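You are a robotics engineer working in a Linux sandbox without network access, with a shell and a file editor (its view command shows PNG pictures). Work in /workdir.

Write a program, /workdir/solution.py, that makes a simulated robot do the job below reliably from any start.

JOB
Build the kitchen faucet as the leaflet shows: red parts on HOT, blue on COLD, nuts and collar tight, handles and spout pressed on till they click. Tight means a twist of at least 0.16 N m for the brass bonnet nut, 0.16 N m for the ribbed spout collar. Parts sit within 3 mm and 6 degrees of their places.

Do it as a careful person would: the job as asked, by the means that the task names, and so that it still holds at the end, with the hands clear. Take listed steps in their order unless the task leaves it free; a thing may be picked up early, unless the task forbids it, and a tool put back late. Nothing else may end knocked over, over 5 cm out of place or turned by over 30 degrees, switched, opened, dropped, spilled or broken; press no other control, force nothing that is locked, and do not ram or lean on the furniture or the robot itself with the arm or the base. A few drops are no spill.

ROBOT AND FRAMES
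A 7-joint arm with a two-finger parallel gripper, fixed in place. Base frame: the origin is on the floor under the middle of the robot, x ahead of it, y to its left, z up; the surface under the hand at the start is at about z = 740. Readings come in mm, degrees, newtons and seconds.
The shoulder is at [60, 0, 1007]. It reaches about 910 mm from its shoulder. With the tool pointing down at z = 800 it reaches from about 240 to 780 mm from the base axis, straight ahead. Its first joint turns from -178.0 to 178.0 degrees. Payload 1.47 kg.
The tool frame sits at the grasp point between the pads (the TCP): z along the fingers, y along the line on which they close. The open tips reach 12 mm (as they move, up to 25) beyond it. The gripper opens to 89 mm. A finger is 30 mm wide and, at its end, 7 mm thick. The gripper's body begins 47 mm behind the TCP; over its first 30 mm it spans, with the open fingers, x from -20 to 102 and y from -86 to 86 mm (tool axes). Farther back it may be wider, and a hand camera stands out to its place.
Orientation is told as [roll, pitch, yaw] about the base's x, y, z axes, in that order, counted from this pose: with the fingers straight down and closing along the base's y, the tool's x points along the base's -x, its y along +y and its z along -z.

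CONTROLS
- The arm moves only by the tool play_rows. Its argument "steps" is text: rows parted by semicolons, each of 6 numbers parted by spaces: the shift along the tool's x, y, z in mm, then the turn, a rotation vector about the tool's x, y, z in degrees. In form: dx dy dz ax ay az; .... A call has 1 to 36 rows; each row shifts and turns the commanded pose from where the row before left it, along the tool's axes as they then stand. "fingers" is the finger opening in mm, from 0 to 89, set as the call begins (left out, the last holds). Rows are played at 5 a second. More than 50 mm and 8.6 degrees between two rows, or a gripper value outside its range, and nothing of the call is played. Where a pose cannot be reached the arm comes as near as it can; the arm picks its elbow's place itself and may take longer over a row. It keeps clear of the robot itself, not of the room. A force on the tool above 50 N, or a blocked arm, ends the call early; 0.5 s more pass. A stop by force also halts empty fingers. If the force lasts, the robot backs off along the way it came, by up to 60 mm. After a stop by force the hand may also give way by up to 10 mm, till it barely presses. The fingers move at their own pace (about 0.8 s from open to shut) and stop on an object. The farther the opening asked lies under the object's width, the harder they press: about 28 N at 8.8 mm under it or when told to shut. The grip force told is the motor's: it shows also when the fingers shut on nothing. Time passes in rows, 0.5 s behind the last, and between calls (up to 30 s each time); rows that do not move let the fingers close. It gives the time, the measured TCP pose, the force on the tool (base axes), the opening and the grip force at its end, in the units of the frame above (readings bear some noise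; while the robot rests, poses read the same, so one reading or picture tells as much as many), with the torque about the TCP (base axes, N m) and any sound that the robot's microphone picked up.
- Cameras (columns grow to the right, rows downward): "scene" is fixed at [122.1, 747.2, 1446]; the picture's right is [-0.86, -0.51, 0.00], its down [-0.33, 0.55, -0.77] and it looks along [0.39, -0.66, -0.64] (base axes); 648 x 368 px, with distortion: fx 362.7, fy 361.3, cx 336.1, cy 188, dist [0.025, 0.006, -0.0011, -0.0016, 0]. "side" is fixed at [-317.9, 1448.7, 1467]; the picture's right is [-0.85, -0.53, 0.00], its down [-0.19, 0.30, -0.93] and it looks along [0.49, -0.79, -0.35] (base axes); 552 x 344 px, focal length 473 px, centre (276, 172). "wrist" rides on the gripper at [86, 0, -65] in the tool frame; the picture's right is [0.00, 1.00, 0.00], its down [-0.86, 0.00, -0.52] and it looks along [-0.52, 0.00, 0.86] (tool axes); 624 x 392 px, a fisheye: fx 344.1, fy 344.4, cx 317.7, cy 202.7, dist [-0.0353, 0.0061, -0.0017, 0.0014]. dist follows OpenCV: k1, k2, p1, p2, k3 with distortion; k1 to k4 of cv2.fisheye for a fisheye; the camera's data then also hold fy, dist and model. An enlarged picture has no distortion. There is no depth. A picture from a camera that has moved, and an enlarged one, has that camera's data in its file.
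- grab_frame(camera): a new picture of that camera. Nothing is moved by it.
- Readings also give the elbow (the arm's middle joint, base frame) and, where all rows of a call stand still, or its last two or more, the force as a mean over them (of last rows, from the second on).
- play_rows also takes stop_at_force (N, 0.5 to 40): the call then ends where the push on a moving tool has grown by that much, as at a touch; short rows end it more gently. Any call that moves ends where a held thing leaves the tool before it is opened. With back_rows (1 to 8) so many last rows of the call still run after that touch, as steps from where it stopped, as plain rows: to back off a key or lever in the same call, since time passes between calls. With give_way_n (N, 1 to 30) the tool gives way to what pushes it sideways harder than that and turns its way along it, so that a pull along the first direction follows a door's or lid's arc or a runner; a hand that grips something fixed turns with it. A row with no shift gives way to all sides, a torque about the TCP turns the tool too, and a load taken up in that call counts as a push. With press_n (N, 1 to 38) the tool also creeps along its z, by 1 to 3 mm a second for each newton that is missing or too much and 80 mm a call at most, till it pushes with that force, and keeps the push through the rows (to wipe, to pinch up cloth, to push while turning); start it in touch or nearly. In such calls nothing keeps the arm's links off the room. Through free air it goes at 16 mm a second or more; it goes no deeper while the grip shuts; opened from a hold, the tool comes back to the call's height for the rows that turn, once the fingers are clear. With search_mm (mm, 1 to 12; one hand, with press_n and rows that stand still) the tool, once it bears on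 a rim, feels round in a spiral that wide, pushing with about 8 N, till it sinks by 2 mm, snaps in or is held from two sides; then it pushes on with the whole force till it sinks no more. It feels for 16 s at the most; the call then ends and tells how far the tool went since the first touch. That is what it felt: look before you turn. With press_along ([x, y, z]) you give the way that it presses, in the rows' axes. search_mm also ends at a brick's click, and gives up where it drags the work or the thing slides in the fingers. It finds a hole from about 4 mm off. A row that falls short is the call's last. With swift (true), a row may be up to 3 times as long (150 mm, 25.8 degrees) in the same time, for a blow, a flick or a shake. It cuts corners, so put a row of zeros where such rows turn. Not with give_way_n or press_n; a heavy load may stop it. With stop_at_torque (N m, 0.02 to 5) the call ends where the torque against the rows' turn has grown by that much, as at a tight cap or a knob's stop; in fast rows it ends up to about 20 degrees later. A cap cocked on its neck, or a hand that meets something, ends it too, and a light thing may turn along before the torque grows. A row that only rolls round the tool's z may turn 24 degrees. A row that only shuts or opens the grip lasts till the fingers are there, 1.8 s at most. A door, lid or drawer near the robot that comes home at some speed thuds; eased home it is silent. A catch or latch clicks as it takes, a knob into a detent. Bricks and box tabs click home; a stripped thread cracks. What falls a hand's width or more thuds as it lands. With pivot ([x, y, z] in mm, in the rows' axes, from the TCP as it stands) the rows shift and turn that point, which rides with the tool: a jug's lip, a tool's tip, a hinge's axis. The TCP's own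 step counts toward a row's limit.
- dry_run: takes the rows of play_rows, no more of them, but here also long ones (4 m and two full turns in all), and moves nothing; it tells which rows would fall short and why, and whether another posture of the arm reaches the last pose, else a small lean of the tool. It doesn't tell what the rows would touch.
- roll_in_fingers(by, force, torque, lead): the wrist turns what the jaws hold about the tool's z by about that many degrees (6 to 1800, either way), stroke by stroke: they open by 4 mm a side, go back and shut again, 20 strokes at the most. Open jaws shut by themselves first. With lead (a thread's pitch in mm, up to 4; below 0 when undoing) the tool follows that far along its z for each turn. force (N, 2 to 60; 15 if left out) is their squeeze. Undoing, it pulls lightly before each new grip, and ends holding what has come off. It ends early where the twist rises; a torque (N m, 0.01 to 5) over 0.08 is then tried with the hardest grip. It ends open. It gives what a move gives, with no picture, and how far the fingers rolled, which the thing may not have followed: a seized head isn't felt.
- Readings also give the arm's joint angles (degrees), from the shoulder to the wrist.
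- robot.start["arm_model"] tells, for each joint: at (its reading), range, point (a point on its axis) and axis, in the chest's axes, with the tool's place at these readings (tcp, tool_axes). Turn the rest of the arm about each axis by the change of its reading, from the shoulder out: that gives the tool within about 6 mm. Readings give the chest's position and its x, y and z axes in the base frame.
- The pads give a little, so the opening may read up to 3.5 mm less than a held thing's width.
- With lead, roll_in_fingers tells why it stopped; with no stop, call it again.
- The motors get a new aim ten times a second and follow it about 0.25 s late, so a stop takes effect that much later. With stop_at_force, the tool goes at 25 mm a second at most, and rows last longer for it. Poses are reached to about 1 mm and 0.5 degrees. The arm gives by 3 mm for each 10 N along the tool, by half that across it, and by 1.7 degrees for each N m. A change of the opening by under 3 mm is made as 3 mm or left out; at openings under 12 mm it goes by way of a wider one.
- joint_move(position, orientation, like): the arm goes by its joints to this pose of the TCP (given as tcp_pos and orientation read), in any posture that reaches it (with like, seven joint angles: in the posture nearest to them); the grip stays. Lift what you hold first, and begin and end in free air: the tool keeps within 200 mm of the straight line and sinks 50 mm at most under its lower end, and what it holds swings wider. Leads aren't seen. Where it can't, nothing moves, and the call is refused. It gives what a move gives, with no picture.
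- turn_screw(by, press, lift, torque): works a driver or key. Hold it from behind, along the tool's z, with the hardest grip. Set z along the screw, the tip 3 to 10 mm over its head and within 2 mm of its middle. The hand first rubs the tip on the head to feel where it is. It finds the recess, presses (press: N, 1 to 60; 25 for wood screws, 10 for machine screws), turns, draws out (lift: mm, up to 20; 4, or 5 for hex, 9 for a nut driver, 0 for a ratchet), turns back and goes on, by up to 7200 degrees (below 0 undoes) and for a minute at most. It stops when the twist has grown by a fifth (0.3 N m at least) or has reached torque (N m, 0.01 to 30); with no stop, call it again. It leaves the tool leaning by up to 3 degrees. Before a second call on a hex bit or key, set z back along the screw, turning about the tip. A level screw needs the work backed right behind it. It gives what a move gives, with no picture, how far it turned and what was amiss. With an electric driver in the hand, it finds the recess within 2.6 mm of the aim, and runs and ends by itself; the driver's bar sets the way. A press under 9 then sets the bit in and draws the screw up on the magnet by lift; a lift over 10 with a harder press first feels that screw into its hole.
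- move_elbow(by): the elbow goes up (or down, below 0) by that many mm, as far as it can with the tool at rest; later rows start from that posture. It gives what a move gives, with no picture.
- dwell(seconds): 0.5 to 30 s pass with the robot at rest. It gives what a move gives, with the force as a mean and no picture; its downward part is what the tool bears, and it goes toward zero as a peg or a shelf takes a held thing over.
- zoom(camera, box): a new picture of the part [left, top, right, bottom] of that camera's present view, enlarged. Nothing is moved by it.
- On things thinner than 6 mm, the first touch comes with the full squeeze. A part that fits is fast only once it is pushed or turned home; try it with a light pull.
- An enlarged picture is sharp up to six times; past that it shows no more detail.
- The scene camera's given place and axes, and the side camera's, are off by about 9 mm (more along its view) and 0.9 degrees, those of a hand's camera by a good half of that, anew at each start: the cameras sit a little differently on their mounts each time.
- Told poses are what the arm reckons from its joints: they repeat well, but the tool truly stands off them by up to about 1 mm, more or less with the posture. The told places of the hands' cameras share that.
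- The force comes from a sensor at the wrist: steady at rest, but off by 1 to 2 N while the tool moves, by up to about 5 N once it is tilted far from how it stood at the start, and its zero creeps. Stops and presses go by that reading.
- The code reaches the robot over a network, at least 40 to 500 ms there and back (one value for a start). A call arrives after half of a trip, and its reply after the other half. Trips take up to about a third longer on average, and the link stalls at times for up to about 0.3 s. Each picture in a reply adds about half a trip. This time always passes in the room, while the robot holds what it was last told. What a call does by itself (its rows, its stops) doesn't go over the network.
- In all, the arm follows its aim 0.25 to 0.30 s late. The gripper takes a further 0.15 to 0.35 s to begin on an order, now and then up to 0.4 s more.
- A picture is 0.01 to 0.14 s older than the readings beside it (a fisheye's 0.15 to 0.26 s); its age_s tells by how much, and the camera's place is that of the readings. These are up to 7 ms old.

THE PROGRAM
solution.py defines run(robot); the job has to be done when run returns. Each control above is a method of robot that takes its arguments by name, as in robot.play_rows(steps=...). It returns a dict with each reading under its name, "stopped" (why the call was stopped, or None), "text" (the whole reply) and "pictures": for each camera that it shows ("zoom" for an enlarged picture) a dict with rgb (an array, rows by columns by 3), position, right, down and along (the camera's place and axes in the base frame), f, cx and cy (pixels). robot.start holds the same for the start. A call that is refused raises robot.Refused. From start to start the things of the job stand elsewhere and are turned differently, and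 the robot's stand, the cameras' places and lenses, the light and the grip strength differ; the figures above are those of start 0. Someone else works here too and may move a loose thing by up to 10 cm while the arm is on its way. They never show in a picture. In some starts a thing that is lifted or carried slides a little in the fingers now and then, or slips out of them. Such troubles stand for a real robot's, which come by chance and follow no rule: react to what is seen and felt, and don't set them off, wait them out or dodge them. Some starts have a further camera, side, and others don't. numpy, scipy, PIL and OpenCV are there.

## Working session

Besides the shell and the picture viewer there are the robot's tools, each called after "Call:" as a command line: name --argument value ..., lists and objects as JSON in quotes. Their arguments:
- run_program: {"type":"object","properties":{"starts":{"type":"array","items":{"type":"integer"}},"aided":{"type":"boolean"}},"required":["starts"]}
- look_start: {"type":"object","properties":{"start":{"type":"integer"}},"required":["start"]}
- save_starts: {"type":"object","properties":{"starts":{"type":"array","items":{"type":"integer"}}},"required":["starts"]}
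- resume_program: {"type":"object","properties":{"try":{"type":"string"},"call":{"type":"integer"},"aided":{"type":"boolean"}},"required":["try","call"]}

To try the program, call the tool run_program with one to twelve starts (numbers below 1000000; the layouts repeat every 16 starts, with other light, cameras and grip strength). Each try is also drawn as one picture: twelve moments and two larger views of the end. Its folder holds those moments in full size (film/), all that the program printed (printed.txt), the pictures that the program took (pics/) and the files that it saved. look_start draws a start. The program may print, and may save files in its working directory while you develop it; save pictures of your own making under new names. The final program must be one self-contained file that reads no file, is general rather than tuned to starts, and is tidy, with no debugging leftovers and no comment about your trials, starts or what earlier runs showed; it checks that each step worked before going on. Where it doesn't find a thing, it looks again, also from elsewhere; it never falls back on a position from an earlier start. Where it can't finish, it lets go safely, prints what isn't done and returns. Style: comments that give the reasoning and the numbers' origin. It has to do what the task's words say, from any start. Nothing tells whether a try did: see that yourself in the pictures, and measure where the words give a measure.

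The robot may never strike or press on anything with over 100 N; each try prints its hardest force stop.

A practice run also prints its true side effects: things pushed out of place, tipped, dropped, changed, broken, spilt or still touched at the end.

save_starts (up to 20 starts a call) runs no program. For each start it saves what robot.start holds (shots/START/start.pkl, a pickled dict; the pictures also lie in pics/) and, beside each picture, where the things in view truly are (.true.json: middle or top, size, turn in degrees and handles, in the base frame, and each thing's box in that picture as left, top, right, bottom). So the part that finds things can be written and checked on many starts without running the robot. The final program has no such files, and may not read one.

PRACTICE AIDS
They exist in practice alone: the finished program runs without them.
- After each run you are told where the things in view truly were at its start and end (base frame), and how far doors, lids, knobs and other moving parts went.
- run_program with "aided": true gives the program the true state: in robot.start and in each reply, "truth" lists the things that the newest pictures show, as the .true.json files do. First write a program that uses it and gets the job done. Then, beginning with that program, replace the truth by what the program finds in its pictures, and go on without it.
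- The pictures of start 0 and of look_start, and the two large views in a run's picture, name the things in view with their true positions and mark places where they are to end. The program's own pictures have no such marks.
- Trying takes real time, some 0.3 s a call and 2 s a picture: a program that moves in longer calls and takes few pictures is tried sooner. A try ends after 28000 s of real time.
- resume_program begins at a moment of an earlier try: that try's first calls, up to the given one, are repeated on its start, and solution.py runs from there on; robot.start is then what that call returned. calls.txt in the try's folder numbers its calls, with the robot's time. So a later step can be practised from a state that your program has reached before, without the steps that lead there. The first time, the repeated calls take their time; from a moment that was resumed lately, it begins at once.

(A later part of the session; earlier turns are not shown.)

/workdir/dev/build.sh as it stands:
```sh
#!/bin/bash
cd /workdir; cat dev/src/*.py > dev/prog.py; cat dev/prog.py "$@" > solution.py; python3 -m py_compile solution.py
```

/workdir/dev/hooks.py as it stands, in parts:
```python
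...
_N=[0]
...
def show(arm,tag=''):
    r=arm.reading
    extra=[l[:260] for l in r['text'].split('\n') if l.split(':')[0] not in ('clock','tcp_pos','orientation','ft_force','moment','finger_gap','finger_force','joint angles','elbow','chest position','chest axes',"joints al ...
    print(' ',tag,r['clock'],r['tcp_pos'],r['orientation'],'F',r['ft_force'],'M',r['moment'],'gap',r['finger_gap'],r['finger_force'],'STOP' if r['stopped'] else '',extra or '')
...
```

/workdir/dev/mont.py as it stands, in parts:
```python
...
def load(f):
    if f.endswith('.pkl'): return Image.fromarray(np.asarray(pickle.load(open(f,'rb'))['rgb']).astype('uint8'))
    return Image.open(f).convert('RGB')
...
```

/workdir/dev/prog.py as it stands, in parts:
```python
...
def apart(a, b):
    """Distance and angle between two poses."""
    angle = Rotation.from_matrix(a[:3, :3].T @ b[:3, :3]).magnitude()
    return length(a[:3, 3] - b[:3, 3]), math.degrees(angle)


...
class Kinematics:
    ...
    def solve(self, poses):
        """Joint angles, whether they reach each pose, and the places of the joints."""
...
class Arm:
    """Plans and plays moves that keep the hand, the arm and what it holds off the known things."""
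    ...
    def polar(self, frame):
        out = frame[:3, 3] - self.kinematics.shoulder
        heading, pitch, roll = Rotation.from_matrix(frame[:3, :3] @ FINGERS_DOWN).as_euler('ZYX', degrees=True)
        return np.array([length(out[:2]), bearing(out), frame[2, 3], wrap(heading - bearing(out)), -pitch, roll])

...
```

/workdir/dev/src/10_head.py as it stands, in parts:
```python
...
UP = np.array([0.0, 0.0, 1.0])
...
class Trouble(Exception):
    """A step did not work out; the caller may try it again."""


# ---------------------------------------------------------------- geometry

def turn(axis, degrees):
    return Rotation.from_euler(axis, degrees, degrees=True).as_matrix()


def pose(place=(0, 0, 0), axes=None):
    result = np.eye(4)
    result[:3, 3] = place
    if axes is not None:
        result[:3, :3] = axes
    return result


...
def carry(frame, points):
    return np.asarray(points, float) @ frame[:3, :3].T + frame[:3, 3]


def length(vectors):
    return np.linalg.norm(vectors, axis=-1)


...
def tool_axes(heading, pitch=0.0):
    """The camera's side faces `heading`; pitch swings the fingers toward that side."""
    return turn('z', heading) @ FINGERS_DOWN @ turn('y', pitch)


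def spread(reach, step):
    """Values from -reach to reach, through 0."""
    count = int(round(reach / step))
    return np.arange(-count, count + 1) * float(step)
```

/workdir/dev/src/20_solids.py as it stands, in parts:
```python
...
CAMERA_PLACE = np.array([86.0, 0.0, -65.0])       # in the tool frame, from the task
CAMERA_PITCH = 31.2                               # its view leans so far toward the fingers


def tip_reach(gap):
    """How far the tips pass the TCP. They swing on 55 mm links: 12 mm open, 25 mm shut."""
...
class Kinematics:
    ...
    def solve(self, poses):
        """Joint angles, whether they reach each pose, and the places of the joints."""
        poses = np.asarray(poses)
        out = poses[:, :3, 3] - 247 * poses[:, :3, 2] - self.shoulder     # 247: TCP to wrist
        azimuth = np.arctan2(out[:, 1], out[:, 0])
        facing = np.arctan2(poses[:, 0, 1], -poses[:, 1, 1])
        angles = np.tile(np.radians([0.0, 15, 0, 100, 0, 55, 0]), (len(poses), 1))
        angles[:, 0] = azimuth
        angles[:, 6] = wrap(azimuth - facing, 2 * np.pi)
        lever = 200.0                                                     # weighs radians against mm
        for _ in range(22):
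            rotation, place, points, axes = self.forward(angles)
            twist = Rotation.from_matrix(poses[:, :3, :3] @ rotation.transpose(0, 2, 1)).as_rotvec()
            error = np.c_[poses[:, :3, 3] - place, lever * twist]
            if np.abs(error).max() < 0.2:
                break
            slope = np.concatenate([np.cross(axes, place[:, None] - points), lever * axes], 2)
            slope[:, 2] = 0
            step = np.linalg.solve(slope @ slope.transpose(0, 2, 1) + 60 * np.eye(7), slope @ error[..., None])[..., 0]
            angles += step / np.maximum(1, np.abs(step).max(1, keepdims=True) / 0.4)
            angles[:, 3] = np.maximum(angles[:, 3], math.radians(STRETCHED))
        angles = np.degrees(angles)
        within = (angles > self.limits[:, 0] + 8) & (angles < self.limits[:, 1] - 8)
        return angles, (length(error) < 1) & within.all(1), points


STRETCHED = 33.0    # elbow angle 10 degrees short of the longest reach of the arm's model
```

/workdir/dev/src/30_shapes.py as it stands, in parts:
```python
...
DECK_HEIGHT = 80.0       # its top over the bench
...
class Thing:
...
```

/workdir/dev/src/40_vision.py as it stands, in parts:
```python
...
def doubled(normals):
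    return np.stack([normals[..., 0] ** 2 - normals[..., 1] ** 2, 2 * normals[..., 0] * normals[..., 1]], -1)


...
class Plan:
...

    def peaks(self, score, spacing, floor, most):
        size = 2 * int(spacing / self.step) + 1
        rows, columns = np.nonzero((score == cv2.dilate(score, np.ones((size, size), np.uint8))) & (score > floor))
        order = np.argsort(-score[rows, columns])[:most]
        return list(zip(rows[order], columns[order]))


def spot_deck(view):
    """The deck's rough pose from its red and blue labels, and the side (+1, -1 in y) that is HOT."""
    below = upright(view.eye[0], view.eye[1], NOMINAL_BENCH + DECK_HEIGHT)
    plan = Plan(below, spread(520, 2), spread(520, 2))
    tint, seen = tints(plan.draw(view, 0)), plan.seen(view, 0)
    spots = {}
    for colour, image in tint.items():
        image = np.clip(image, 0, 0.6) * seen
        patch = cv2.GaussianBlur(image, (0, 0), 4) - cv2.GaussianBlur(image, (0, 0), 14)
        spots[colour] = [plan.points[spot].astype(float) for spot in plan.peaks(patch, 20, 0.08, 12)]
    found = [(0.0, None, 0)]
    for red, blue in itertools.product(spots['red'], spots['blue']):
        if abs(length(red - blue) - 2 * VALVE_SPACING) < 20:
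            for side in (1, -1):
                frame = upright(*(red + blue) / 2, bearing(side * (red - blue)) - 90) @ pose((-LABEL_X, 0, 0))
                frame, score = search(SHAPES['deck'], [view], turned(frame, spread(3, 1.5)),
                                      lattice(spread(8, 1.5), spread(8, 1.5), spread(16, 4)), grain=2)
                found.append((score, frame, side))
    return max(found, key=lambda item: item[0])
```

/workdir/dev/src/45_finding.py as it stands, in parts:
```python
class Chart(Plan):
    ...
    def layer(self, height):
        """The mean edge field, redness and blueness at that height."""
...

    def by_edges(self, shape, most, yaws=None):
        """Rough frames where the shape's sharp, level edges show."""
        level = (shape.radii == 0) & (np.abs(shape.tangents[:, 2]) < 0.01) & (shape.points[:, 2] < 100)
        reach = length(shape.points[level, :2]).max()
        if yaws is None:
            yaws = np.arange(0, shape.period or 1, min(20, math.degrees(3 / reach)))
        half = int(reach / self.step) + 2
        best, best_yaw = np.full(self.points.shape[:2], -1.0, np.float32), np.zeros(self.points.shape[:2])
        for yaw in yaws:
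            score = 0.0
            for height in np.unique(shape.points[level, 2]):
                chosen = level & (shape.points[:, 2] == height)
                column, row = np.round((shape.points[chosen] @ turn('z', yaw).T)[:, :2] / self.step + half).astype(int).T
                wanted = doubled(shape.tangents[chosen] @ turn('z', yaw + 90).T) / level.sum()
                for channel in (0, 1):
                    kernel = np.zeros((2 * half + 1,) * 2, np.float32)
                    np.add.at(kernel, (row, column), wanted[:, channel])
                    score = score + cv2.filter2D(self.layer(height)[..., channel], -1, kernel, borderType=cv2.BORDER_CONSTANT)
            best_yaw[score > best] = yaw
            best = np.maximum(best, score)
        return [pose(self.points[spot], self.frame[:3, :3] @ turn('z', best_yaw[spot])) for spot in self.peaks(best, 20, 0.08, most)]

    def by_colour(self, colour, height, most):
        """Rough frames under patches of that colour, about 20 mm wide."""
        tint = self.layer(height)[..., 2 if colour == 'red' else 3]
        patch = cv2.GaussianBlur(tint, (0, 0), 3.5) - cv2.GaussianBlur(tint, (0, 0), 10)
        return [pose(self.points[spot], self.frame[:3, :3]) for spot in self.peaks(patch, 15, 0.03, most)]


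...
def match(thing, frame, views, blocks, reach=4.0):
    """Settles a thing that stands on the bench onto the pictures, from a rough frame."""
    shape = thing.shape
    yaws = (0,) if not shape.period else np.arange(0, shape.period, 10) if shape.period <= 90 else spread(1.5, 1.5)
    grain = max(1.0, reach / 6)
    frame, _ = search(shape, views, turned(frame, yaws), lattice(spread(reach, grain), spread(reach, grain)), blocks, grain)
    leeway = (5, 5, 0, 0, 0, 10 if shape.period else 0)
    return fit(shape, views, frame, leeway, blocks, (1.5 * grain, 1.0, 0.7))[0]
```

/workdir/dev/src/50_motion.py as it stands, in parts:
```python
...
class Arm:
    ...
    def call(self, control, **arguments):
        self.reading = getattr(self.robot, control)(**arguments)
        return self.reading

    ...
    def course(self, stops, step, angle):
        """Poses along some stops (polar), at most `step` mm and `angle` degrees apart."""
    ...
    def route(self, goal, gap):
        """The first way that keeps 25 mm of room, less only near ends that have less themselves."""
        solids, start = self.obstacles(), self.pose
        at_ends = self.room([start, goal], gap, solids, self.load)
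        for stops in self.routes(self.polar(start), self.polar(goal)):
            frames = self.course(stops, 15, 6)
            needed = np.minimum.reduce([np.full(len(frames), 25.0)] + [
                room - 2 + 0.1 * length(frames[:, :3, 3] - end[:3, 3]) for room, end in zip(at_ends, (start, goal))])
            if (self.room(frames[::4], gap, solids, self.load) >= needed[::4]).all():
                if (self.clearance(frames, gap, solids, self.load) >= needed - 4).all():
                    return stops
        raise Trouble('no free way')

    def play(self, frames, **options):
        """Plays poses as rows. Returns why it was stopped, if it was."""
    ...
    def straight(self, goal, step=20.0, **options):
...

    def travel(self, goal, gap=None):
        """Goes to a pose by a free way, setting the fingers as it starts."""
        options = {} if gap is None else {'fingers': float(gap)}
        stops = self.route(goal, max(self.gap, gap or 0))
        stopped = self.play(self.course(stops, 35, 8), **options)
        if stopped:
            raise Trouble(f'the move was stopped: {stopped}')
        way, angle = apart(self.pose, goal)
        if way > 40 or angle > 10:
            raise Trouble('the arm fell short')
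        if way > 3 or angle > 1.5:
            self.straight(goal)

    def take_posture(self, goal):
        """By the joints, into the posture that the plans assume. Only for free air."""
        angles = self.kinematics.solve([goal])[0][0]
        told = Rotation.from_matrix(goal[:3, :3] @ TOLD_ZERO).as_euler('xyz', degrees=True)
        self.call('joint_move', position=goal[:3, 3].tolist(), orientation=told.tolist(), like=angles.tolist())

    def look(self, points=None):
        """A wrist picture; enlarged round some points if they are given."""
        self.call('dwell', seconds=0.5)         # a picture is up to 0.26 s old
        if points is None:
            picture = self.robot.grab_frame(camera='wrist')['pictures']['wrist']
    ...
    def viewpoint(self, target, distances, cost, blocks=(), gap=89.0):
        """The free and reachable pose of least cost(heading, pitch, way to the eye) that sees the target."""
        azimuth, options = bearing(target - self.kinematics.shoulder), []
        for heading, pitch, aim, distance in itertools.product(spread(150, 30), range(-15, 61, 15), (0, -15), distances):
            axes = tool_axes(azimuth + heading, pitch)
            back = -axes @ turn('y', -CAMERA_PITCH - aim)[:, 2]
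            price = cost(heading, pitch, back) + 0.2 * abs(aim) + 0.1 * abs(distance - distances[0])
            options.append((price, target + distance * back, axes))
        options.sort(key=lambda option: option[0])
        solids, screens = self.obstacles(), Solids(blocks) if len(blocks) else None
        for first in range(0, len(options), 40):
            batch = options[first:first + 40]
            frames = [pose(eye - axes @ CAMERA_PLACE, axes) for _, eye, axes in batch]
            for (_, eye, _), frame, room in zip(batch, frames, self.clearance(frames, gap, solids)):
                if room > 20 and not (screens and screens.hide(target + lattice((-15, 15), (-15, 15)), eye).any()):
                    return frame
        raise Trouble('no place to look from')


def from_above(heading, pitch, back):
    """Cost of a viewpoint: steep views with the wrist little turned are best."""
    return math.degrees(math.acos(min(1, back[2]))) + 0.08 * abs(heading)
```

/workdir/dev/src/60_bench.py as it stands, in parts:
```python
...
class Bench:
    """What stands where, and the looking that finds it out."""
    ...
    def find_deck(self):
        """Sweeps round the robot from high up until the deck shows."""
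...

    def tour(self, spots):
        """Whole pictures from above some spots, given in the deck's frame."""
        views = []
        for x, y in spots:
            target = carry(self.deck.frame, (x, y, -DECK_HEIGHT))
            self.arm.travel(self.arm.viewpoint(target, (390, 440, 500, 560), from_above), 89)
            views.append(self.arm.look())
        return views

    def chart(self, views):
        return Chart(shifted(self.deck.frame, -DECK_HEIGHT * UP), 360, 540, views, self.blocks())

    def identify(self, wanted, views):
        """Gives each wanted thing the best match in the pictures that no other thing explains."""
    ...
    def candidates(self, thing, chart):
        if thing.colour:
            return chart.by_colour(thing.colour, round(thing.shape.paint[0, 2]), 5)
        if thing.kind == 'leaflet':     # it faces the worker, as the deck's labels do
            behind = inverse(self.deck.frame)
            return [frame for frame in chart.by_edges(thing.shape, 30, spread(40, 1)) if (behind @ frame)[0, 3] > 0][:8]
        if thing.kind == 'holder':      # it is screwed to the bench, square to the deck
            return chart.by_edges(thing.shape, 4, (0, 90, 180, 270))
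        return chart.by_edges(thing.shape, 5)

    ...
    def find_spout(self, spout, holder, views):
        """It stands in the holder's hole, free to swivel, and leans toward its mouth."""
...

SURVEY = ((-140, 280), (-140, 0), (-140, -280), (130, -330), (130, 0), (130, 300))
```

```bash
cd /workdir && python3 - <<'EOF'
p='/workdir/dev/src/45_finding.py'; s=open(p).read()
a=s.index('    def by_edges'); b=s.index('    def by_colour')
s=s[:a]+'''    def by_edges(self, shape, most, yaws=None):
        """Rough frames where the shape's sharp, level edges show."""
        level = (shape.radii == 0) & (np.abs(shape.tangents[:, 2]) < 0.01) & (shape.points[:, 2] < 100)
        reach = length(shape.points[level, :2]).max()
        skip = 2 if reach > 50 else 1       # long edges are found on a coarser grid, for speed
        step, half = self.step * skip, int(reach / self.step / skip) + 2
        if yaws is None:
            yaws = np.arange(0, shape.period or 1, min(20, math.degrees(1.5 * step / reach)))
        scores = [0.0] * len(yaws)
        for height in np.unique(shape.points[level, 2]):
            chosen = level & (shape.points[:, 2] == height)
            field = cv2.GaussianBlur(self.layer(height)[..., :2], (0, 0), 0.5 * skip)[::skip, ::skip]
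            for index, yaw in enumerate(yaws):
                column, row = np.round((shape.points[chosen] @ turn('z', yaw).T)[:, :2] / step + half).astype(int).T
                kernel = np.zeros((2 * half + 1, 2 * half + 1, 2), np.float32)
                np.add.at(kernel, (row, column), doubled(shape.tangents[chosen] @ turn('z', yaw + 90).T) / level.sum())
                scores[index] += sum(cv2.filter2D(field[..., c], -1, kernel[..., c], borderType=cv2.BORDER_CONSTANT) for c in (0, 1))
        best = np.argmax(scores, 0)
        return [pose(self.points[::skip, ::skip][spot], self.frame[:3, :3] @ turn('z', yaws[best[spot]]))
                for spot in peaks(np.max(scores, 0), 20 / step, 0.06, most)]

'''+s[b:]
s=s.replace("self.peaks(patch, 15, 0.03, most)","peaks(patch, 10, 0.03, most)")
s=s.replace("""    yaws = (0,) if not shape.period else np.arange(0, shape.period, 10) if shape.period <= 90 else spread(1.5, 1.5)
""","""    yaws = (0,) if not shape.period else np.arange(0, shape.period, 10) if shape.period <= 90 else spread(1, 1)
""")
open(p,'w').write(s)
p='/workdir/dev/src/40_vision.py'; s=open(p).read()
a=s.index('    def peaks'); b=s.index('def spot_deck')
s=s[:a]+'''
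def peaks(score, spacing, floor, most):
    """Rows and columns of the highest local maxima, `spacing` cells apart or more."""
    size = 2 * int(spacing) + 1
    rows, columns = np.nonzero((score == cv2.dilate(score, np.ones((size, size), np.uint8))) & (score > floor))
    order = np.argsort(-score[rows, columns])[:most]
    return list(zip(rows[order], columns[order]))


'''+s[b:]
s=s.replace("plan.peaks(patch, 20, 0.08, 12)","peaks(patch, 10, 0.08, 12)")
open(p,'w').write(s)

p='/workdir/dev/src/60_bench.py'; s=open(p).read()
a=s.index('    def tour'); b=s.index('    def chart')
s=s[:a]+'''    def tour(self, stations):
        """Whole pictures of some spots (x, y), each from a given lean and side; all in the deck's frame."""
        views = []
        for x, y, lean, side in stations:
            target = carry(self.deck.frame, (x, y, -DECK_HEIGHT))
            way = self.deck.frame[:3, :3] @ turn('z', side) @ turn('y', lean) @ UP
            try:
                self.arm.travel(self.arm.viewpoint(target, (390, 440, 500, 560), seen_from(way)), 89)
            except Unreachable:
                continue
            views.append(self.arm.look())
        return views

    def survey(self, parts):
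        """Maps the fixtures, then the loose parts."""
        leaflet, holder, spout = Thing('leaflet'), Thing('holder'), next(p for p in parts if p.kind == 'spout')
        self.things += [leaflet, holder] + parts
        views = []
        for stations in TOURS:
            views += self.tour(stations)
            self.identify([thing for thing in (leaflet, holder) if thing.frame is None], views)
            if holder.frame is not None and spout.frame is None:
                self.find_spout(spout, holder, views)
            self.mapped = all(thing.frame is not None for thing in (leaflet, holder, spout))
            self.identify([part for part in parts if part.frame is None and part is not spout], views)
            if all(thing.frame is not None for thing in self.things):
                return
        raise Trouble('not found: ' + ', '.join(str(thing) for thing in self.things if thing.frame is None))

'''+s[b:]
s=s.replace("chart.by_edges(thing.shape, 30, spread(40, 1))","chart.by_edges(thing.shape, 30, spread(40, 1.25))")
a=s.index('SURVEY = ')
s=s[:a]+'''# Stations for Bench.tour. The first tour looks down all round the deck and under its front
# edge; the others are for what that one missed, from other places and sides.
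TOURS = (((-140, 280, 0, 0), (-80, 0, 30, 180), (-140, -280, 0, 0), (130, -330, 0, 0), (130, 0, 0, 0), (130, 300, 0, 0)),
         ((0, 250, 30, 120), (-80, 100, 40, 150), (-80, -100, 40, 210), (0, -220, 30, 240), (100, -100, 20, 270), (100, 100, 20, 90)),
         ((250, 420, 15, 180), (-220, 420, 0, 0), (-230, 0, 0, 0), (-220, -420, 0, 0), (250, -420, 15, 180), (0, 0, 55, 180)))
'''
open(p,'w').write(s)
p='/workdir/dev/src/50_motion.py'; s=open(p).read()
s=s.replace("raise Trouble('no free way')","raise Unreachable('no free way')").replace("raise Trouble('no place to look from')","raise Unreachable('no place to look from')")
a=s.index('def from_above')
s=s[:a]+'''def seen_from(way):
    """Cost of a viewpoint: its angle from the wanted way to the eye, and a little for a turned wrist."""
    return lambda heading, pitch, back: math.degrees(math.acos(min(1, back @ way))) + 0.08 * abs(heading)
'''
open(p,'w').write(s)
p='/workdir/dev/src/10_head.py'; s=open(p).read()
s=s.replace('''may try it again."""
''','''may try it again."""


class Unreachable(Trouble):
    """No safe pose or way was found; nothing has moved."""
''')
open(p,'w').write(s)
EOF
cat >> dev/hooks.py <<'EOF'
class Counting:
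    def __init__(s,robot,n=0): s._r=robot; s.n=n; s.start=robot.start; s.Refused=robot.Refused
    def __getattr__(s,k):
        f=getattr(s._r,k)
        def g(**a):
            r=f(**a); s.n+=1; return r
        return g
def checkpoint(b,name):
    a=b.arm; idx=lambda t:[i for i,u in enumerate(b.things) if u is t][0]
    d=dict(things=[{k:v for k,v in vars(t).items() if k!='shape'} for t in b.things],bench={k:v for k,v in vars(b).items() if k not in('things','arm','deck','parts')},
           arm={k:v for k,v in vars(a).items() if k not in('robot','obstacles','kinematics','reading','load')},load=a.load and (idx(a.load[0]),a.load[1]),start=_START[0],n=a.robot.n,views=_N[0])
    _pk.dump(d,open('ck_%s.pkl'%name,'wb')); print('CK',name,'call',a.robot.n,'t',a.reading['clock'])
_START=[None]
def restore(robot,path,cls):
    d=_pk.load(open(path,'rb')); r=Counting(robot,d['n']); now=r.start; r.start=_START[0]=d['start']; _N[0]=d['views']
    b=cls(r); b.arm.reading=now if 'tcp_pos' in now else r.dwell(seconds=.5)
    b.things=[]
    for t in d['things']:
        u=Thing(t['kind']); vars(u).update(t); b.things.append(u)
    b.deck=b.things[0]; b.parts=b.things[3:]; vars(b).update(d['bench']); vars(b.arm).update(d['arm'])
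    b.arm.load=d['load'] and (b.things[d['load'][0]],d['load'][1])
    return b
def fresh(robot,cls):
    _START[0]=robot.start; return cls(Counting(robot))
KITL=[('plate',None),('cartridge','red'),('cartridge','blue'),('nut',None),('nut',None),('collar',None),('bell',None),('bell',None),('handle','red'),('handle','blue'),('spout',None)]
EOF
cat > dev/t1.py <<'EOF'
def run(robot):
    b=fresh(robot,Bench); b.find_deck(); b.parts=[Thing(k,None,c) for k,c in KITL]; b.survey(b.parts); checkpoint(b,'survey')
    a=b.arm
    g=pose(carry(b.deck.frame,(0,0,120)),tool_axes(0,0)); a.travel(g,40)
    def e(tag): print(tag,(a.pose[:3,3]-g[:3,3]),Rotation.from_matrix(a.pose[:3,:3]@g[:3,:3].T).as_rotvec(degrees=True))
    e('arrive')
    for k in range(5): a.call('play_rows',steps='0 0 0 0 0 0'); e('zero')
    for k in range(2): a.call('dwell',seconds=1); e('dwell')
    for k in range(6): a.straight(g); e('corr')
    for k in range(4): a.call('play_rows',steps='0 0 %d 0 0 0'%(2*(-1)**k)); e('z2')
    for k in range(4): a.call('play_rows',steps='0 0 %d 0 0 0'%(20*(-1)**k)); e('z20')
    for k in range(4): a.call('play_rows',steps='0 0 %d 0 0 0'%(20*(-1)**k),stop_at_force=5); e('z20g')
    for k in range(3): a.call('play_rows',steps='0.3 0 0 0 0 0'); e('x.3')
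    print(a.reading['text'])
EOF
dev/build.sh dev/hooks.py dev/t1.py
```

```text
(no output)
```

Call:
run_program --starts '[1]' --aided true

```text
start 1: the program ran to its end; ended at 134 s after 74 calls; force stops 0; side effects: none; picture: runs/012_start1/film.png
truly, at the start (base frame, mm): chrome deck plate middle [307.0, 155.0, 746.0], turned -95.0 degrees; red valve cartridge middle [563.0, 53.0, 771.0], turned -147.0 degrees; chrome bell cover middle [347.0, 407.0, 758.0], turned -123.0 degrees; blue valve cartridge middle [353.0, -57.0, 771.0], turned -41.0 degrees; chrome bell cover middle [579.0, 471.0, 758.0], turned -77.0 degrees; brass bonnet nut middle [273.0, 456.0, 747.0], turned 19.0 degrees; brass bonnet nut middle [584.0, 334.0, 747.0], turned 41.0 degrees; red cross handle middle [357.0, -187.0, 756.0], turned -145.0 degrees; blue cross handle middle [452.0, -189.0, 756.0], turned 180.0 degrees; ribbed spout collar middle [511.0, 405.0, 755.0], turned -100.0 degrees; gooseneck spout middle [510.0, -172.0, 847.0], turned 0.0 degrees; steel panel cover middle [385.0, 617.0, 764.0], turned -90.0 degrees; green ground bar middle [520.0, 590.0, 755.0], turned -90.0 degrees
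truly, at the end (base frame, mm): chrome deck plate middle [307.0, 155.0, 746.0], turned -95.0 degrees; red valve cartridge middle [563.0, 53.0, 771.0], turned -147.0 degrees; chrome bell cover middle [347.0, 407.0, 758.0], turned -123.0 degrees; blue valve cartridge middle [353.0, -57.0, 771.0], turned -41.0 degrees; chrome bell cover middle [579.0, 471.0, 758.0], turned -77.0 degrees; brass bonnet nut middle [273.0, 456.0, 747.0], turned 19.0 degrees; brass bonnet nut middle [584.0, 334.0, 747.0], turned 41.0 degrees; red cross handle middle [357.0, -187.0, 756.0], turned -145.0 degrees; blue cross handle middle [452.0, -189.0, 756.0], turned 180.0 degrees; ribbed spout collar middle [511.0, 405.0, 755.0], turned -100.0 degrees; gooseneck spout middle [510.0, -172.0, 847.0], turned 0.0 degrees; faucet leaflet middle [737.0, 53.0, 873.0], turned -83.0 degrees
CK survey call 45 t 73.1
arrive [-0.43 -0.35 -1.52] [ 0.1 -0.2 -0.2]
zero [-0.23  0.05 -1.32] [ 0.1 -0.2 -0.1]
zero [-0.23  0.15 -1.32] [ 0.1 -0.2 -0.1]
zero [-0.23  0.15 -1.32] [ 0.1 -0.2 -0.1]
zero [-0.23  0.15 -1.32] [ 0.1 -0.2 -0.1]
zero [-0.23  0.15 -1.32] [ 0.1 -0.2 -0.1]
dwell [-0.23  0.15 -1.32] [ 0.1 -0.2 -0.1]
dwell [-0.23  0.15 -1.32] [ 0.1 -0.2 -0.1]
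corr [-0.13  0.25 -0.42] [ 0.1 -0.2 -0.1]
corr [-0.23  0.25  0.68] [ 0.2  0.3 -0.1]
corr [ 0.07 -0.25  0.08] [-0.4 -0.1  0.4]
corr [ 0.07 -0.15  0.18] [ 0.1 -0.2 -0.1]
corr [ 0.07 -0.05 -0.02] [ 0.2  0.3 -0.1]
corr [ 0.27  0.25 -1.22] [ 0.1 -0.2 -0.1]
z2 [ 0.27  0.05 -2.22] [ 0.1 -0.2 -0.1]
z2 [ 0.37  0.05 -0.12] [ 0.1 -0.2 -0.1]
z2 [ 0.27  0.25 -2.32] [ 0.1 -0.2 -0.1]
z2 [ 0.37  0.15 -0.32] [ 0.1 -0.2 -0.1]
z20 [  0.27   0.15 -20.82] [-0.  -0.2 -0.1]
z20 [-0.03  0.05 -0.32] [ 0.1 -0.2 -0.1]
z20 [ -0.23   0.65 -20.82] [ 0.1 -0.2 -0.1]
z20 [-0.23  0.25 -1.02] [ 0.1 -0.2 -0.1]
z20g [  0.27  -0.25 -20.42] [ 0.1 -0.2 -0.1]
z20g [-0.33  0.75 -0.32] [-0.  -0.3 -0.1]
z20g [  0.27   0.15 -20.12] [ 0.1 -0.2 -0.1]
z20g [-0.03  0.05 -0.72] [-0.  -0.2 -0.1]
x.3 [-0.13  0.05 -0.92] [ 0.1 -0.2 -0.1]
x.3 [ 0.97  0.05 -0.92] [ 0.1 -0.2 -0.1]
x.3 [ 0.87  0.15 -0.92] [ 0.1 -0.2 -0.1]
clock: 133.9
tcp_pos: [481.3, 111.3, 940.5]
orientation: [-0.1, 0.2, 179.9]
ft_force: [0.1, -0.1, 0.3]
moment: [0.02, 0.02, 0.01]
finger_gap: 39.7
finger_force: 0.1
joint angles: [128.1, -95.5, -59.1, 119.4, -79.1, 119.3, 68.9]
elbow: [277.1, -204.1, 1006.0]
joints allow a turn about the tool's z of: [110.0, -240.0]
chest position: [-0.0, -0.0, 1007.0]
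chest axes: [[1.0, 0.0, 0.0], [0.0, 1.0, 0.0], [0.0, 0.0, 1.0]]
```

```bash
cd /workdir
cat > dev/t2.py <<'EOF'
_play=Arm.play
def _play2(self,frames,**o):
    r=_play(self,frames,**o); q,ok,J=self.kinematics.solve([self.pose])
    print(self.robot.n,len(frames),np.round(self.polar(self.pose)),np.round(self.reading['joint angles']),np.round(q[0]),np.round(self.reading['elbow']-J[0,3]))
    return r
Arm.play=_play2
def run(robot):
    b=fresh(robot,Bench); b.find_deck(); b.parts=[Thing(k,None,c) for k,c in KITL]; b.tour(TOURS[0])
EOF
dev/build.sh dev/hooks.py dev/t2.py
```

```text
(no output)
```

Call:
run_program --starts '[1]' --aided true

```text
start 1: the program ran to its end; ended at 76 s after 45 calls; force stops 0; side effects: none; picture: runs/013_start1/film.png
truly, at the start (base frame, mm): chrome deck plate middle [307.0, 155.0, 746.0], turned -95.0 degrees; red valve cartridge middle [563.0, 53.0, 771.0], turned -147.0 degrees; chrome bell cover middle [347.0, 407.0, 758.0], turned -123.0 degrees; blue valve cartridge middle [353.0, -57.0, 771.0], turned -41.0 degrees; chrome bell cover middle [579.0, 471.0, 758.0], turned -77.0 degrees; brass bonnet nut middle [273.0, 456.0, 747.0], turned 19.0 degrees; brass bonnet nut middle [584.0, 334.0, 747.0], turned 41.0 degrees; red cross handle middle [357.0, -187.0, 756.0], turned -145.0 degrees; blue cross handle middle [452.0, -189.0, 756.0], turned 180.0 degrees; ribbed spout collar middle [511.0, 405.0, 755.0], turned -100.0 degrees; gooseneck spout middle [510.0, -172.0, 847.0], turned 0.0 degrees; steel panel cover middle [385.0, 617.0, 764.0], turned -90.0 degrees; green ground bar middle [520.0, 590.0, 755.0], turned -90.0 degrees
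truly, at the end (base frame, mm): chrome deck plate middle [307.0, 155.0, 746.0], turned -95.0 degrees; red valve cartridge middle [563.0, 53.0, 771.0], turned -147.0 degrees; chrome bell cover middle [347.0, 407.0, 758.0], turned -123.0 degrees; blue valve cartridge middle [353.0, -57.0, 771.0], turned -41.0 degrees; chrome bell cover middle [579.0, 471.0, 758.0], turned -77.0 degrees; brass bonnet nut middle [273.0, 456.0, 747.0], turned 19.0 degrees; brass bonnet nut middle [584.0, 334.0, 747.0], turned 41.0 degrees; red cross handle middle [357.0, -187.0, 756.0], turned -145.0 degrees; blue cross handle middle [452.0, -189.0, 756.0], turned 180.0 degrees; ribbed spout collar middle [511.0, 405.0, 755.0], turned -100.0 degrees; gooseneck spout middle [510.0, -172.0, 847.0], turned 0.0 degrees; green ground bar middle [520.0, 590.0, 755.0], turned -90.0 degrees; cable grommet middle [570.0, 630.0, 754.0], turned -90.0 degrees; steel panel cover middle [385.0, 617.0, 764.0], turned -90.0 degrees; faucet leaflet middle [737.0, 53.0, 873.0], turned -83.0 degrees; white neutral bar middle [520.0, 695.0, 755.0], turned -90.0 degrees
1 5 [ 400.   52. 1130.  128.   -0.   -0.] [  51.  -14.    1.  105.    0.   89. -128.] [  52.  -14.    0.  105.   -0.   89. -128.] [-0.  1.  0.]
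3 11 [ 400.    0. 1130.   -0.   22.   -0.] [ 23. -34. -16. 127. -13.  64.  11.] [  0. -32.   0. 127.  -0.  63.   0.] [  4. -61.  -5.]
6 4 [ 385.   15. 1048.    0.   30.   -0.] [ 30. -42. -12. 150. -14.  42.  11.] [ 15. -41.   0. 150.   0.  41.  -0.] [ 16. -47.  -3.]
9 4 [ 413.   15. 1065.   -0.    0.   -0.] [ 34. -14. -16. 115.  -4.  78.   4.] [ 16. -13.   0. 115.  -0.  78.   0.] [  5. -19.  -0.]
12 10 [ 376.    2. 1069.   73.   45.    0.] [ 52. -50. -56. 134.   4.  64. -74.] [ -24.  -21.    0.  130.   45.   83. -110.] [ -40. -211.  -81.]
15 9 [ 448.    9. 1051.  127.   15.    0.] [ 107.  -30.  -85.   99.  -16.   90. -111.] [   3.    2.    0.  100.   11.   89. -134.] [  28. -127.  -35.]
18 16 [ 318.   15. 1070.   -0.   45.    0.] [ 18. -71.  -2. 168.  -5.  38.   4.] [ 15. -71.   0. 168.   0.  38.   0.] [  4. -15.  -0.]
21 9 [ 389.   23. 1051.  -68.   15.   -0.] [-10. -27.  34. 126.   1.  70.  66.] [ 32. -21.   0. 126. -16.  72.  81.] [-38.  76. -11.]
24 8 [ 417.   16. 1059. -120.   -0.   -0.] [-24. -15.  35. 114.   9.  78. 113.] [ 16. -12.   0. 114.   0.  78. 120.] [-10.  44.  -4.]
27 20 [ 425.   54. 1047.    0.   15.   -0.] [ 19. -26.  30. 130.  16.  59. -13.] [ 54. -22.   0. 130.   0.  57.  -0.] [-54.  46.  -7.]
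30 11 [ 207.   54. 1071.  -63.   58.    0.] [ 78. -62.  26. 158. -35.  92. 100.] [119. -53.   0. 154. -47. 114. 122.] [-168.  -51.  -40.]
31 1 [ 198.   53. 1073.  -65.   60.    0.] [134. -50.  -9. 152. -48. 125. 133.] [121. -50.   0. 153. -46. 117. 126.] [44. 32. -2.]
34 12 [ 269.  -31. 1046.    0.   15.   -0.] [ 106. -110.  -14.  138.  -59.  154.   90.] [-31. -57.   0. 151.  -0.  71.   0.] [ 280. -388. -260.]
37 10 [ 533.  -22. 1047.   -0.   15.    0.] [ 114.  -99.  -39.  103. -104.  132.   44.] [-22.  -1.   0. 110.   0.  57.  -0.] [ 107. -240. -300.]
40 9 [ 503.   11. 1046.    0.   15.   -1.] [139. -96. -44. 109. -95. 127.  48.] [ 12.  -7.   0. 116.  -1.  56.   1.] [ 229. -171. -288.]
43 11 [ 630.   37. 1048.   -0.   15.    0.] [ 174.  -84.  -55.   80. -100.  113.   35.] [37. 18.  0. 85.  0. 61. -0.] [ 178.  -70. -200.]
```

```bash
cd /workdir && python3 - <<'EOF'
p='/workdir/dev/src/20_solids.py'; s=open(p).read()
s=s.replace("""        return angles, (length(error) < 1) & within.all(1), points
""","""        # With the wrist near the base axis, small steps would swing the whole arm round.
        return angles, (length(error) < 1) & within.all(1) & (length(out[:, :2]) > 160), points
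""")
open(p,'w').write(s)
p='/workdir/dev/src/50_motion.py'; s=open(p).read()
a=s.index('    def travel'); b=s.index('    def take_posture')
s=s[:a]+'''    def travel(self, goal, gap=None):
        """Goes to a pose by a free way, setting the fingers as it starts."""
        options = {} if gap is None else {'fingers': float(gap)}
        stops = self.route(goal, max(self.gap, gap or 0))
        for leg in zip(stops, stops[1:]):
            if np.abs(leg[1] - leg[0]).max() > 0.1 or leg[1] is stops[-1]:
                stopped = self.play(self.course(leg, 35, 8), **options)
                if stopped:
                    raise Trouble(f'the move was stopped: {stopped}')
                self.raise_elbow()
        way, angle = apart(self.pose, goal)
        if way > 40 or angle > 10:
            raise Trouble('the arm fell short')
        if way > 3 or angle > 1.5:
            self.straight(goal)

    def raise_elbow(self):
        """The arm lets its elbow drift aside and down; the plans count on it being on top."""
        off = self.kinematics.solve([self.pose])[2][0, 3] - self.reading['elbow']
        if length(off) > 60 and off[2] > 4:
            self.call('move_elbow', by=float(off[2]))

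'''+s[b:]
s=s.replace("""            price = cost(heading, pitch, back) + 0.2 * abs(aim) + 0.1 * abs(distance - distances[0])
            options.append((price, target + distance * back, axes))
""","""            eye = target + distance * back
            cramped = max(0, 280 - length((eye - axes @ (CAMERA_PLACE + WRIST_LENGTH * UP) - self.kinematics.shoulder)[:2]))
            price = cost(heading, pitch, back) + 0.2 * abs(aim) + 0.1 * abs(distance - distances[0]) + 0.1 * cramped
            options.append((price, eye, axes))
""")
open(p,'w').write(s)
p='/workdir/dev/src/20_solids.py'; s=open(p).read()
s=s.replace("poses[:, :3, 3] - 247 * poses[:, :3, 2] - self.shoulder     # 247: TCP to wrist","poses[:, :3, 3] - WRIST_LENGTH * poses[:, :3, 2] - self.shoulder")
s=s.replace("""

STRETCHED = 33.0    # elbow angle 10 degrees short of the longest reach of the arm's model
""","")
s=s.replace("""toward the fingers
""","""toward the fingers
WRIST_LENGTH = 247.0                              # from the TCP back to the wrist, by the arm's model
STRETCHED = 33.0                                  # elbow angle 10 degrees short of the longest reach
""",1)
open(p,'w').write(s)
EOF
cat > dev/t2.py <<'EOF'
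_re=Arm.raise_elbow
def _re2(self):
    q,ok,J=self.kinematics.solve([self.pose]); j0=np.round(self.reading['joint angles']); e0=np.round(self.reading['elbow']-J[0,3]); p0=self.pose; n=self.robot.n
    _re(self)
    print(self.robot.n,np.round(self.polar(self.pose)[:5]),j0,e0,*(() if n==self.robot.n else ('->',np.round(self.reading['joint angles']),np.round(self.reading['elbow']-J[0,3]),np.round(apart(p0,self.pose),1))))
Arm.raise_elbow=_re2
def run(robot):
    b=fresh(robot,Bench); b.find_deck(); b.parts=[Thing(k,None,c) for k,c in KITL]; b.survey(b.parts); checkpoint(b,'survey'); print(b.arm.mount)
EOF
dev/build.sh dev/hooks.py dev/t2.py
```

```text
(no output)
```

Call:
run_program --starts '[1]' --aided true

```text
start 1: the program ran to its end; ended at 90 s after 54 calls; force stops 0; side effects: none; picture: runs/014_start1/film.png
truly, at the start (base frame, mm): chrome deck plate middle [307.0, 155.0, 746.0], turned -95.0 degrees; red valve cartridge middle [563.0, 53.0, 771.0], turned -147.0 degrees; chrome bell cover middle [347.0, 407.0, 758.0], turned -123.0 degrees; blue valve cartridge middle [353.0, -57.0, 771.0], turned -41.0 degrees; chrome bell cover middle [579.0, 471.0, 758.0], turned -77.0 degrees; brass bonnet nut middle [273.0, 456.0, 747.0], turned 19.0 degrees; brass bonnet nut middle [584.0, 334.0, 747.0], turned 41.0 degrees; red cross handle middle [357.0, -187.0, 756.0], turned -145.0 degrees; blue cross handle middle [452.0, -189.0, 756.0], turned 180.0 degrees; ribbed spout collar middle [511.0, 405.0, 755.0], turned -100.0 degrees; gooseneck spout middle [510.0, -172.0, 847.0], turned 0.0 degrees; steel panel cover middle [385.0, 617.0, 764.0], turned -90.0 degrees; green ground bar middle [520.0, 590.0, 755.0], turned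 -90.0 degrees
truly, at the end (base frame, mm): chrome deck plate middle [307.0, 155.0, 746.0], turned -95.0 degrees; red valve cartridge middle [563.0, 53.0, 771.0], turned -147.0 degrees; chrome bell cover middle [347.0, 407.0, 758.0], turned -123.0 degrees; blue valve cartridge middle [353.0, -57.0, 771.0], turned -41.0 degrees; chrome bell cover middle [579.0, 471.0, 758.0], turned -77.0 degrees; brass bonnet nut middle [273.0, 456.0, 747.0], turned 19.0 degrees; brass bonnet nut middle [584.0, 334.0, 747.0], turned 41.0 degrees; red cross handle middle [357.0, -187.0, 756.0], turned -145.0 degrees; blue cross handle middle [452.0, -189.0, 756.0], turned 180.0 degrees; ribbed spout collar middle [511.0, 405.0, 755.0], turned -100.0 degrees; gooseneck spout middle [510.0, -172.0, 847.0], turned 0.0 degrees; green ground bar middle [520.0, 590.0, 755.0], turned -90.0 degrees; cable grommet middle [570.0, 630.0, 754.0], turned -90.0 degrees; steel panel cover middle [385.0, 617.0, 764.0], turned -90.0 degrees; faucet leaflet middle [737.0, 53.0, 873.0], turned -83.0 degrees; white neutral bar middle [520.0, 695.0, 755.0], turned -90.0 degrees
4 [ 400.   -0. 1128.    0.   22.] [ 22. -34. -16. 127. -13.  64.  10.] [  5. -61.  -5.] -> [ 22. -34. -16. 127. -13.  64.  10.] [  5. -61.  -5.] [0.1 0.1]
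7 [ 386.   16. 1048.   -0.   30.] [ 29. -42. -12. 150. -14.  42.  11.] [ 15. -44.  -3.]
10 [ 413.   15. 1066.    0.   -0.] [ 33. -13. -16. 114.  -4.  79.   3.] [  5. -18.  -0.]
14 [ 376.    2. 1069.   73.   45.] [ 52. -50. -57. 134.   4.  64. -75.] [ -40. -212.  -81.] -> [   8.  -25.  -26.  132.   36.   75. -102.] [-24. -57.  -6.] [0.6 0.2]
17 [ 449.    9. 1052.  127.   15.] [  21.    2.  -19.  100.   12.   89. -135.] [0. 3. 0.]
21 [ 275.   -4. 1080.   50.   60.] [-15. -65. -24. 161.  39.  67. -86.] [-116. -130.  -38.] -> [-16. -64. -23. 161.  40.  68. -87.] [-114. -126.  -36.] [0.3 0.2]
25 [ 304.   -3. 1169.   79.   52.] [  7. -37. -33. 125.  33.  92. -96.] [ -68. -105.  -23.] -> [ -20.  -30.  -16.  124.   42.  101. -105.] [-33. -40.  -5.] [0.5 0.1]
27 [ 419.   31. 1225.  -40.   32.] [-18. -37.  39. 109.   7.  72.  29.] [-74. 127. -30.] -> [ 18. -27.  18. 109. -15.  74.  46.] [-35.  40.  -4.] [0.3 0.3]
28 [ 389.   23. 1051.  -68.   15.] [ 10. -23.  18. 126.  -8.  70.  74.] [-20.  35.  -2.]
31 [ 416.   16. 1059. -120.   -0.] [ -2. -13.  15. 115.   4.  78. 117.] [-5. 17. -0.]
34 [ 424.   54. 1046.   -0.   15.] [ 35. -23.  17. 130.   8.  58.  -7.] [-29.  23.  -2.]
38 [ 208.   53. 1070.  -62.   58.] [ 76. -63.  27. 158. -34.  90.  98.] [-179.  -50.  -45.] -> [110. -54.   6. 155. -46. 109. 118.] [-31. -15.  -2.] [1.  0.2]
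43 [ 303.  -21. 1046.  -70.   15.] [ 88. -82. -40. 130. -59. 131. 138.] [ 159. -311. -183.] -> [ 10. -39. -14. 138. -25.  82.  94.] [ -6. -63.  -4.] [0.8 0.3]
46 [ 534.  -22. 1046.    0.   15.] [ 27.  -2. -48. 110.  -1.  56.   1.] [-2. -4.  0.]
49 [ 504.   11. 1047.   -0.   15.] [ 45.  -8. -32. 116.  -5.  56.   4.] [  5. -21.  -1.]
52 [ 630.   37. 1045.   -0.   15.] [ 55.  19. -22.  85.   8.  62.  -5.] [-14.  21.  -2.]
CK survey call 54 t 89.8
[-0.6  -1.19  5.75 -0.43  0.32 -0.91]
```

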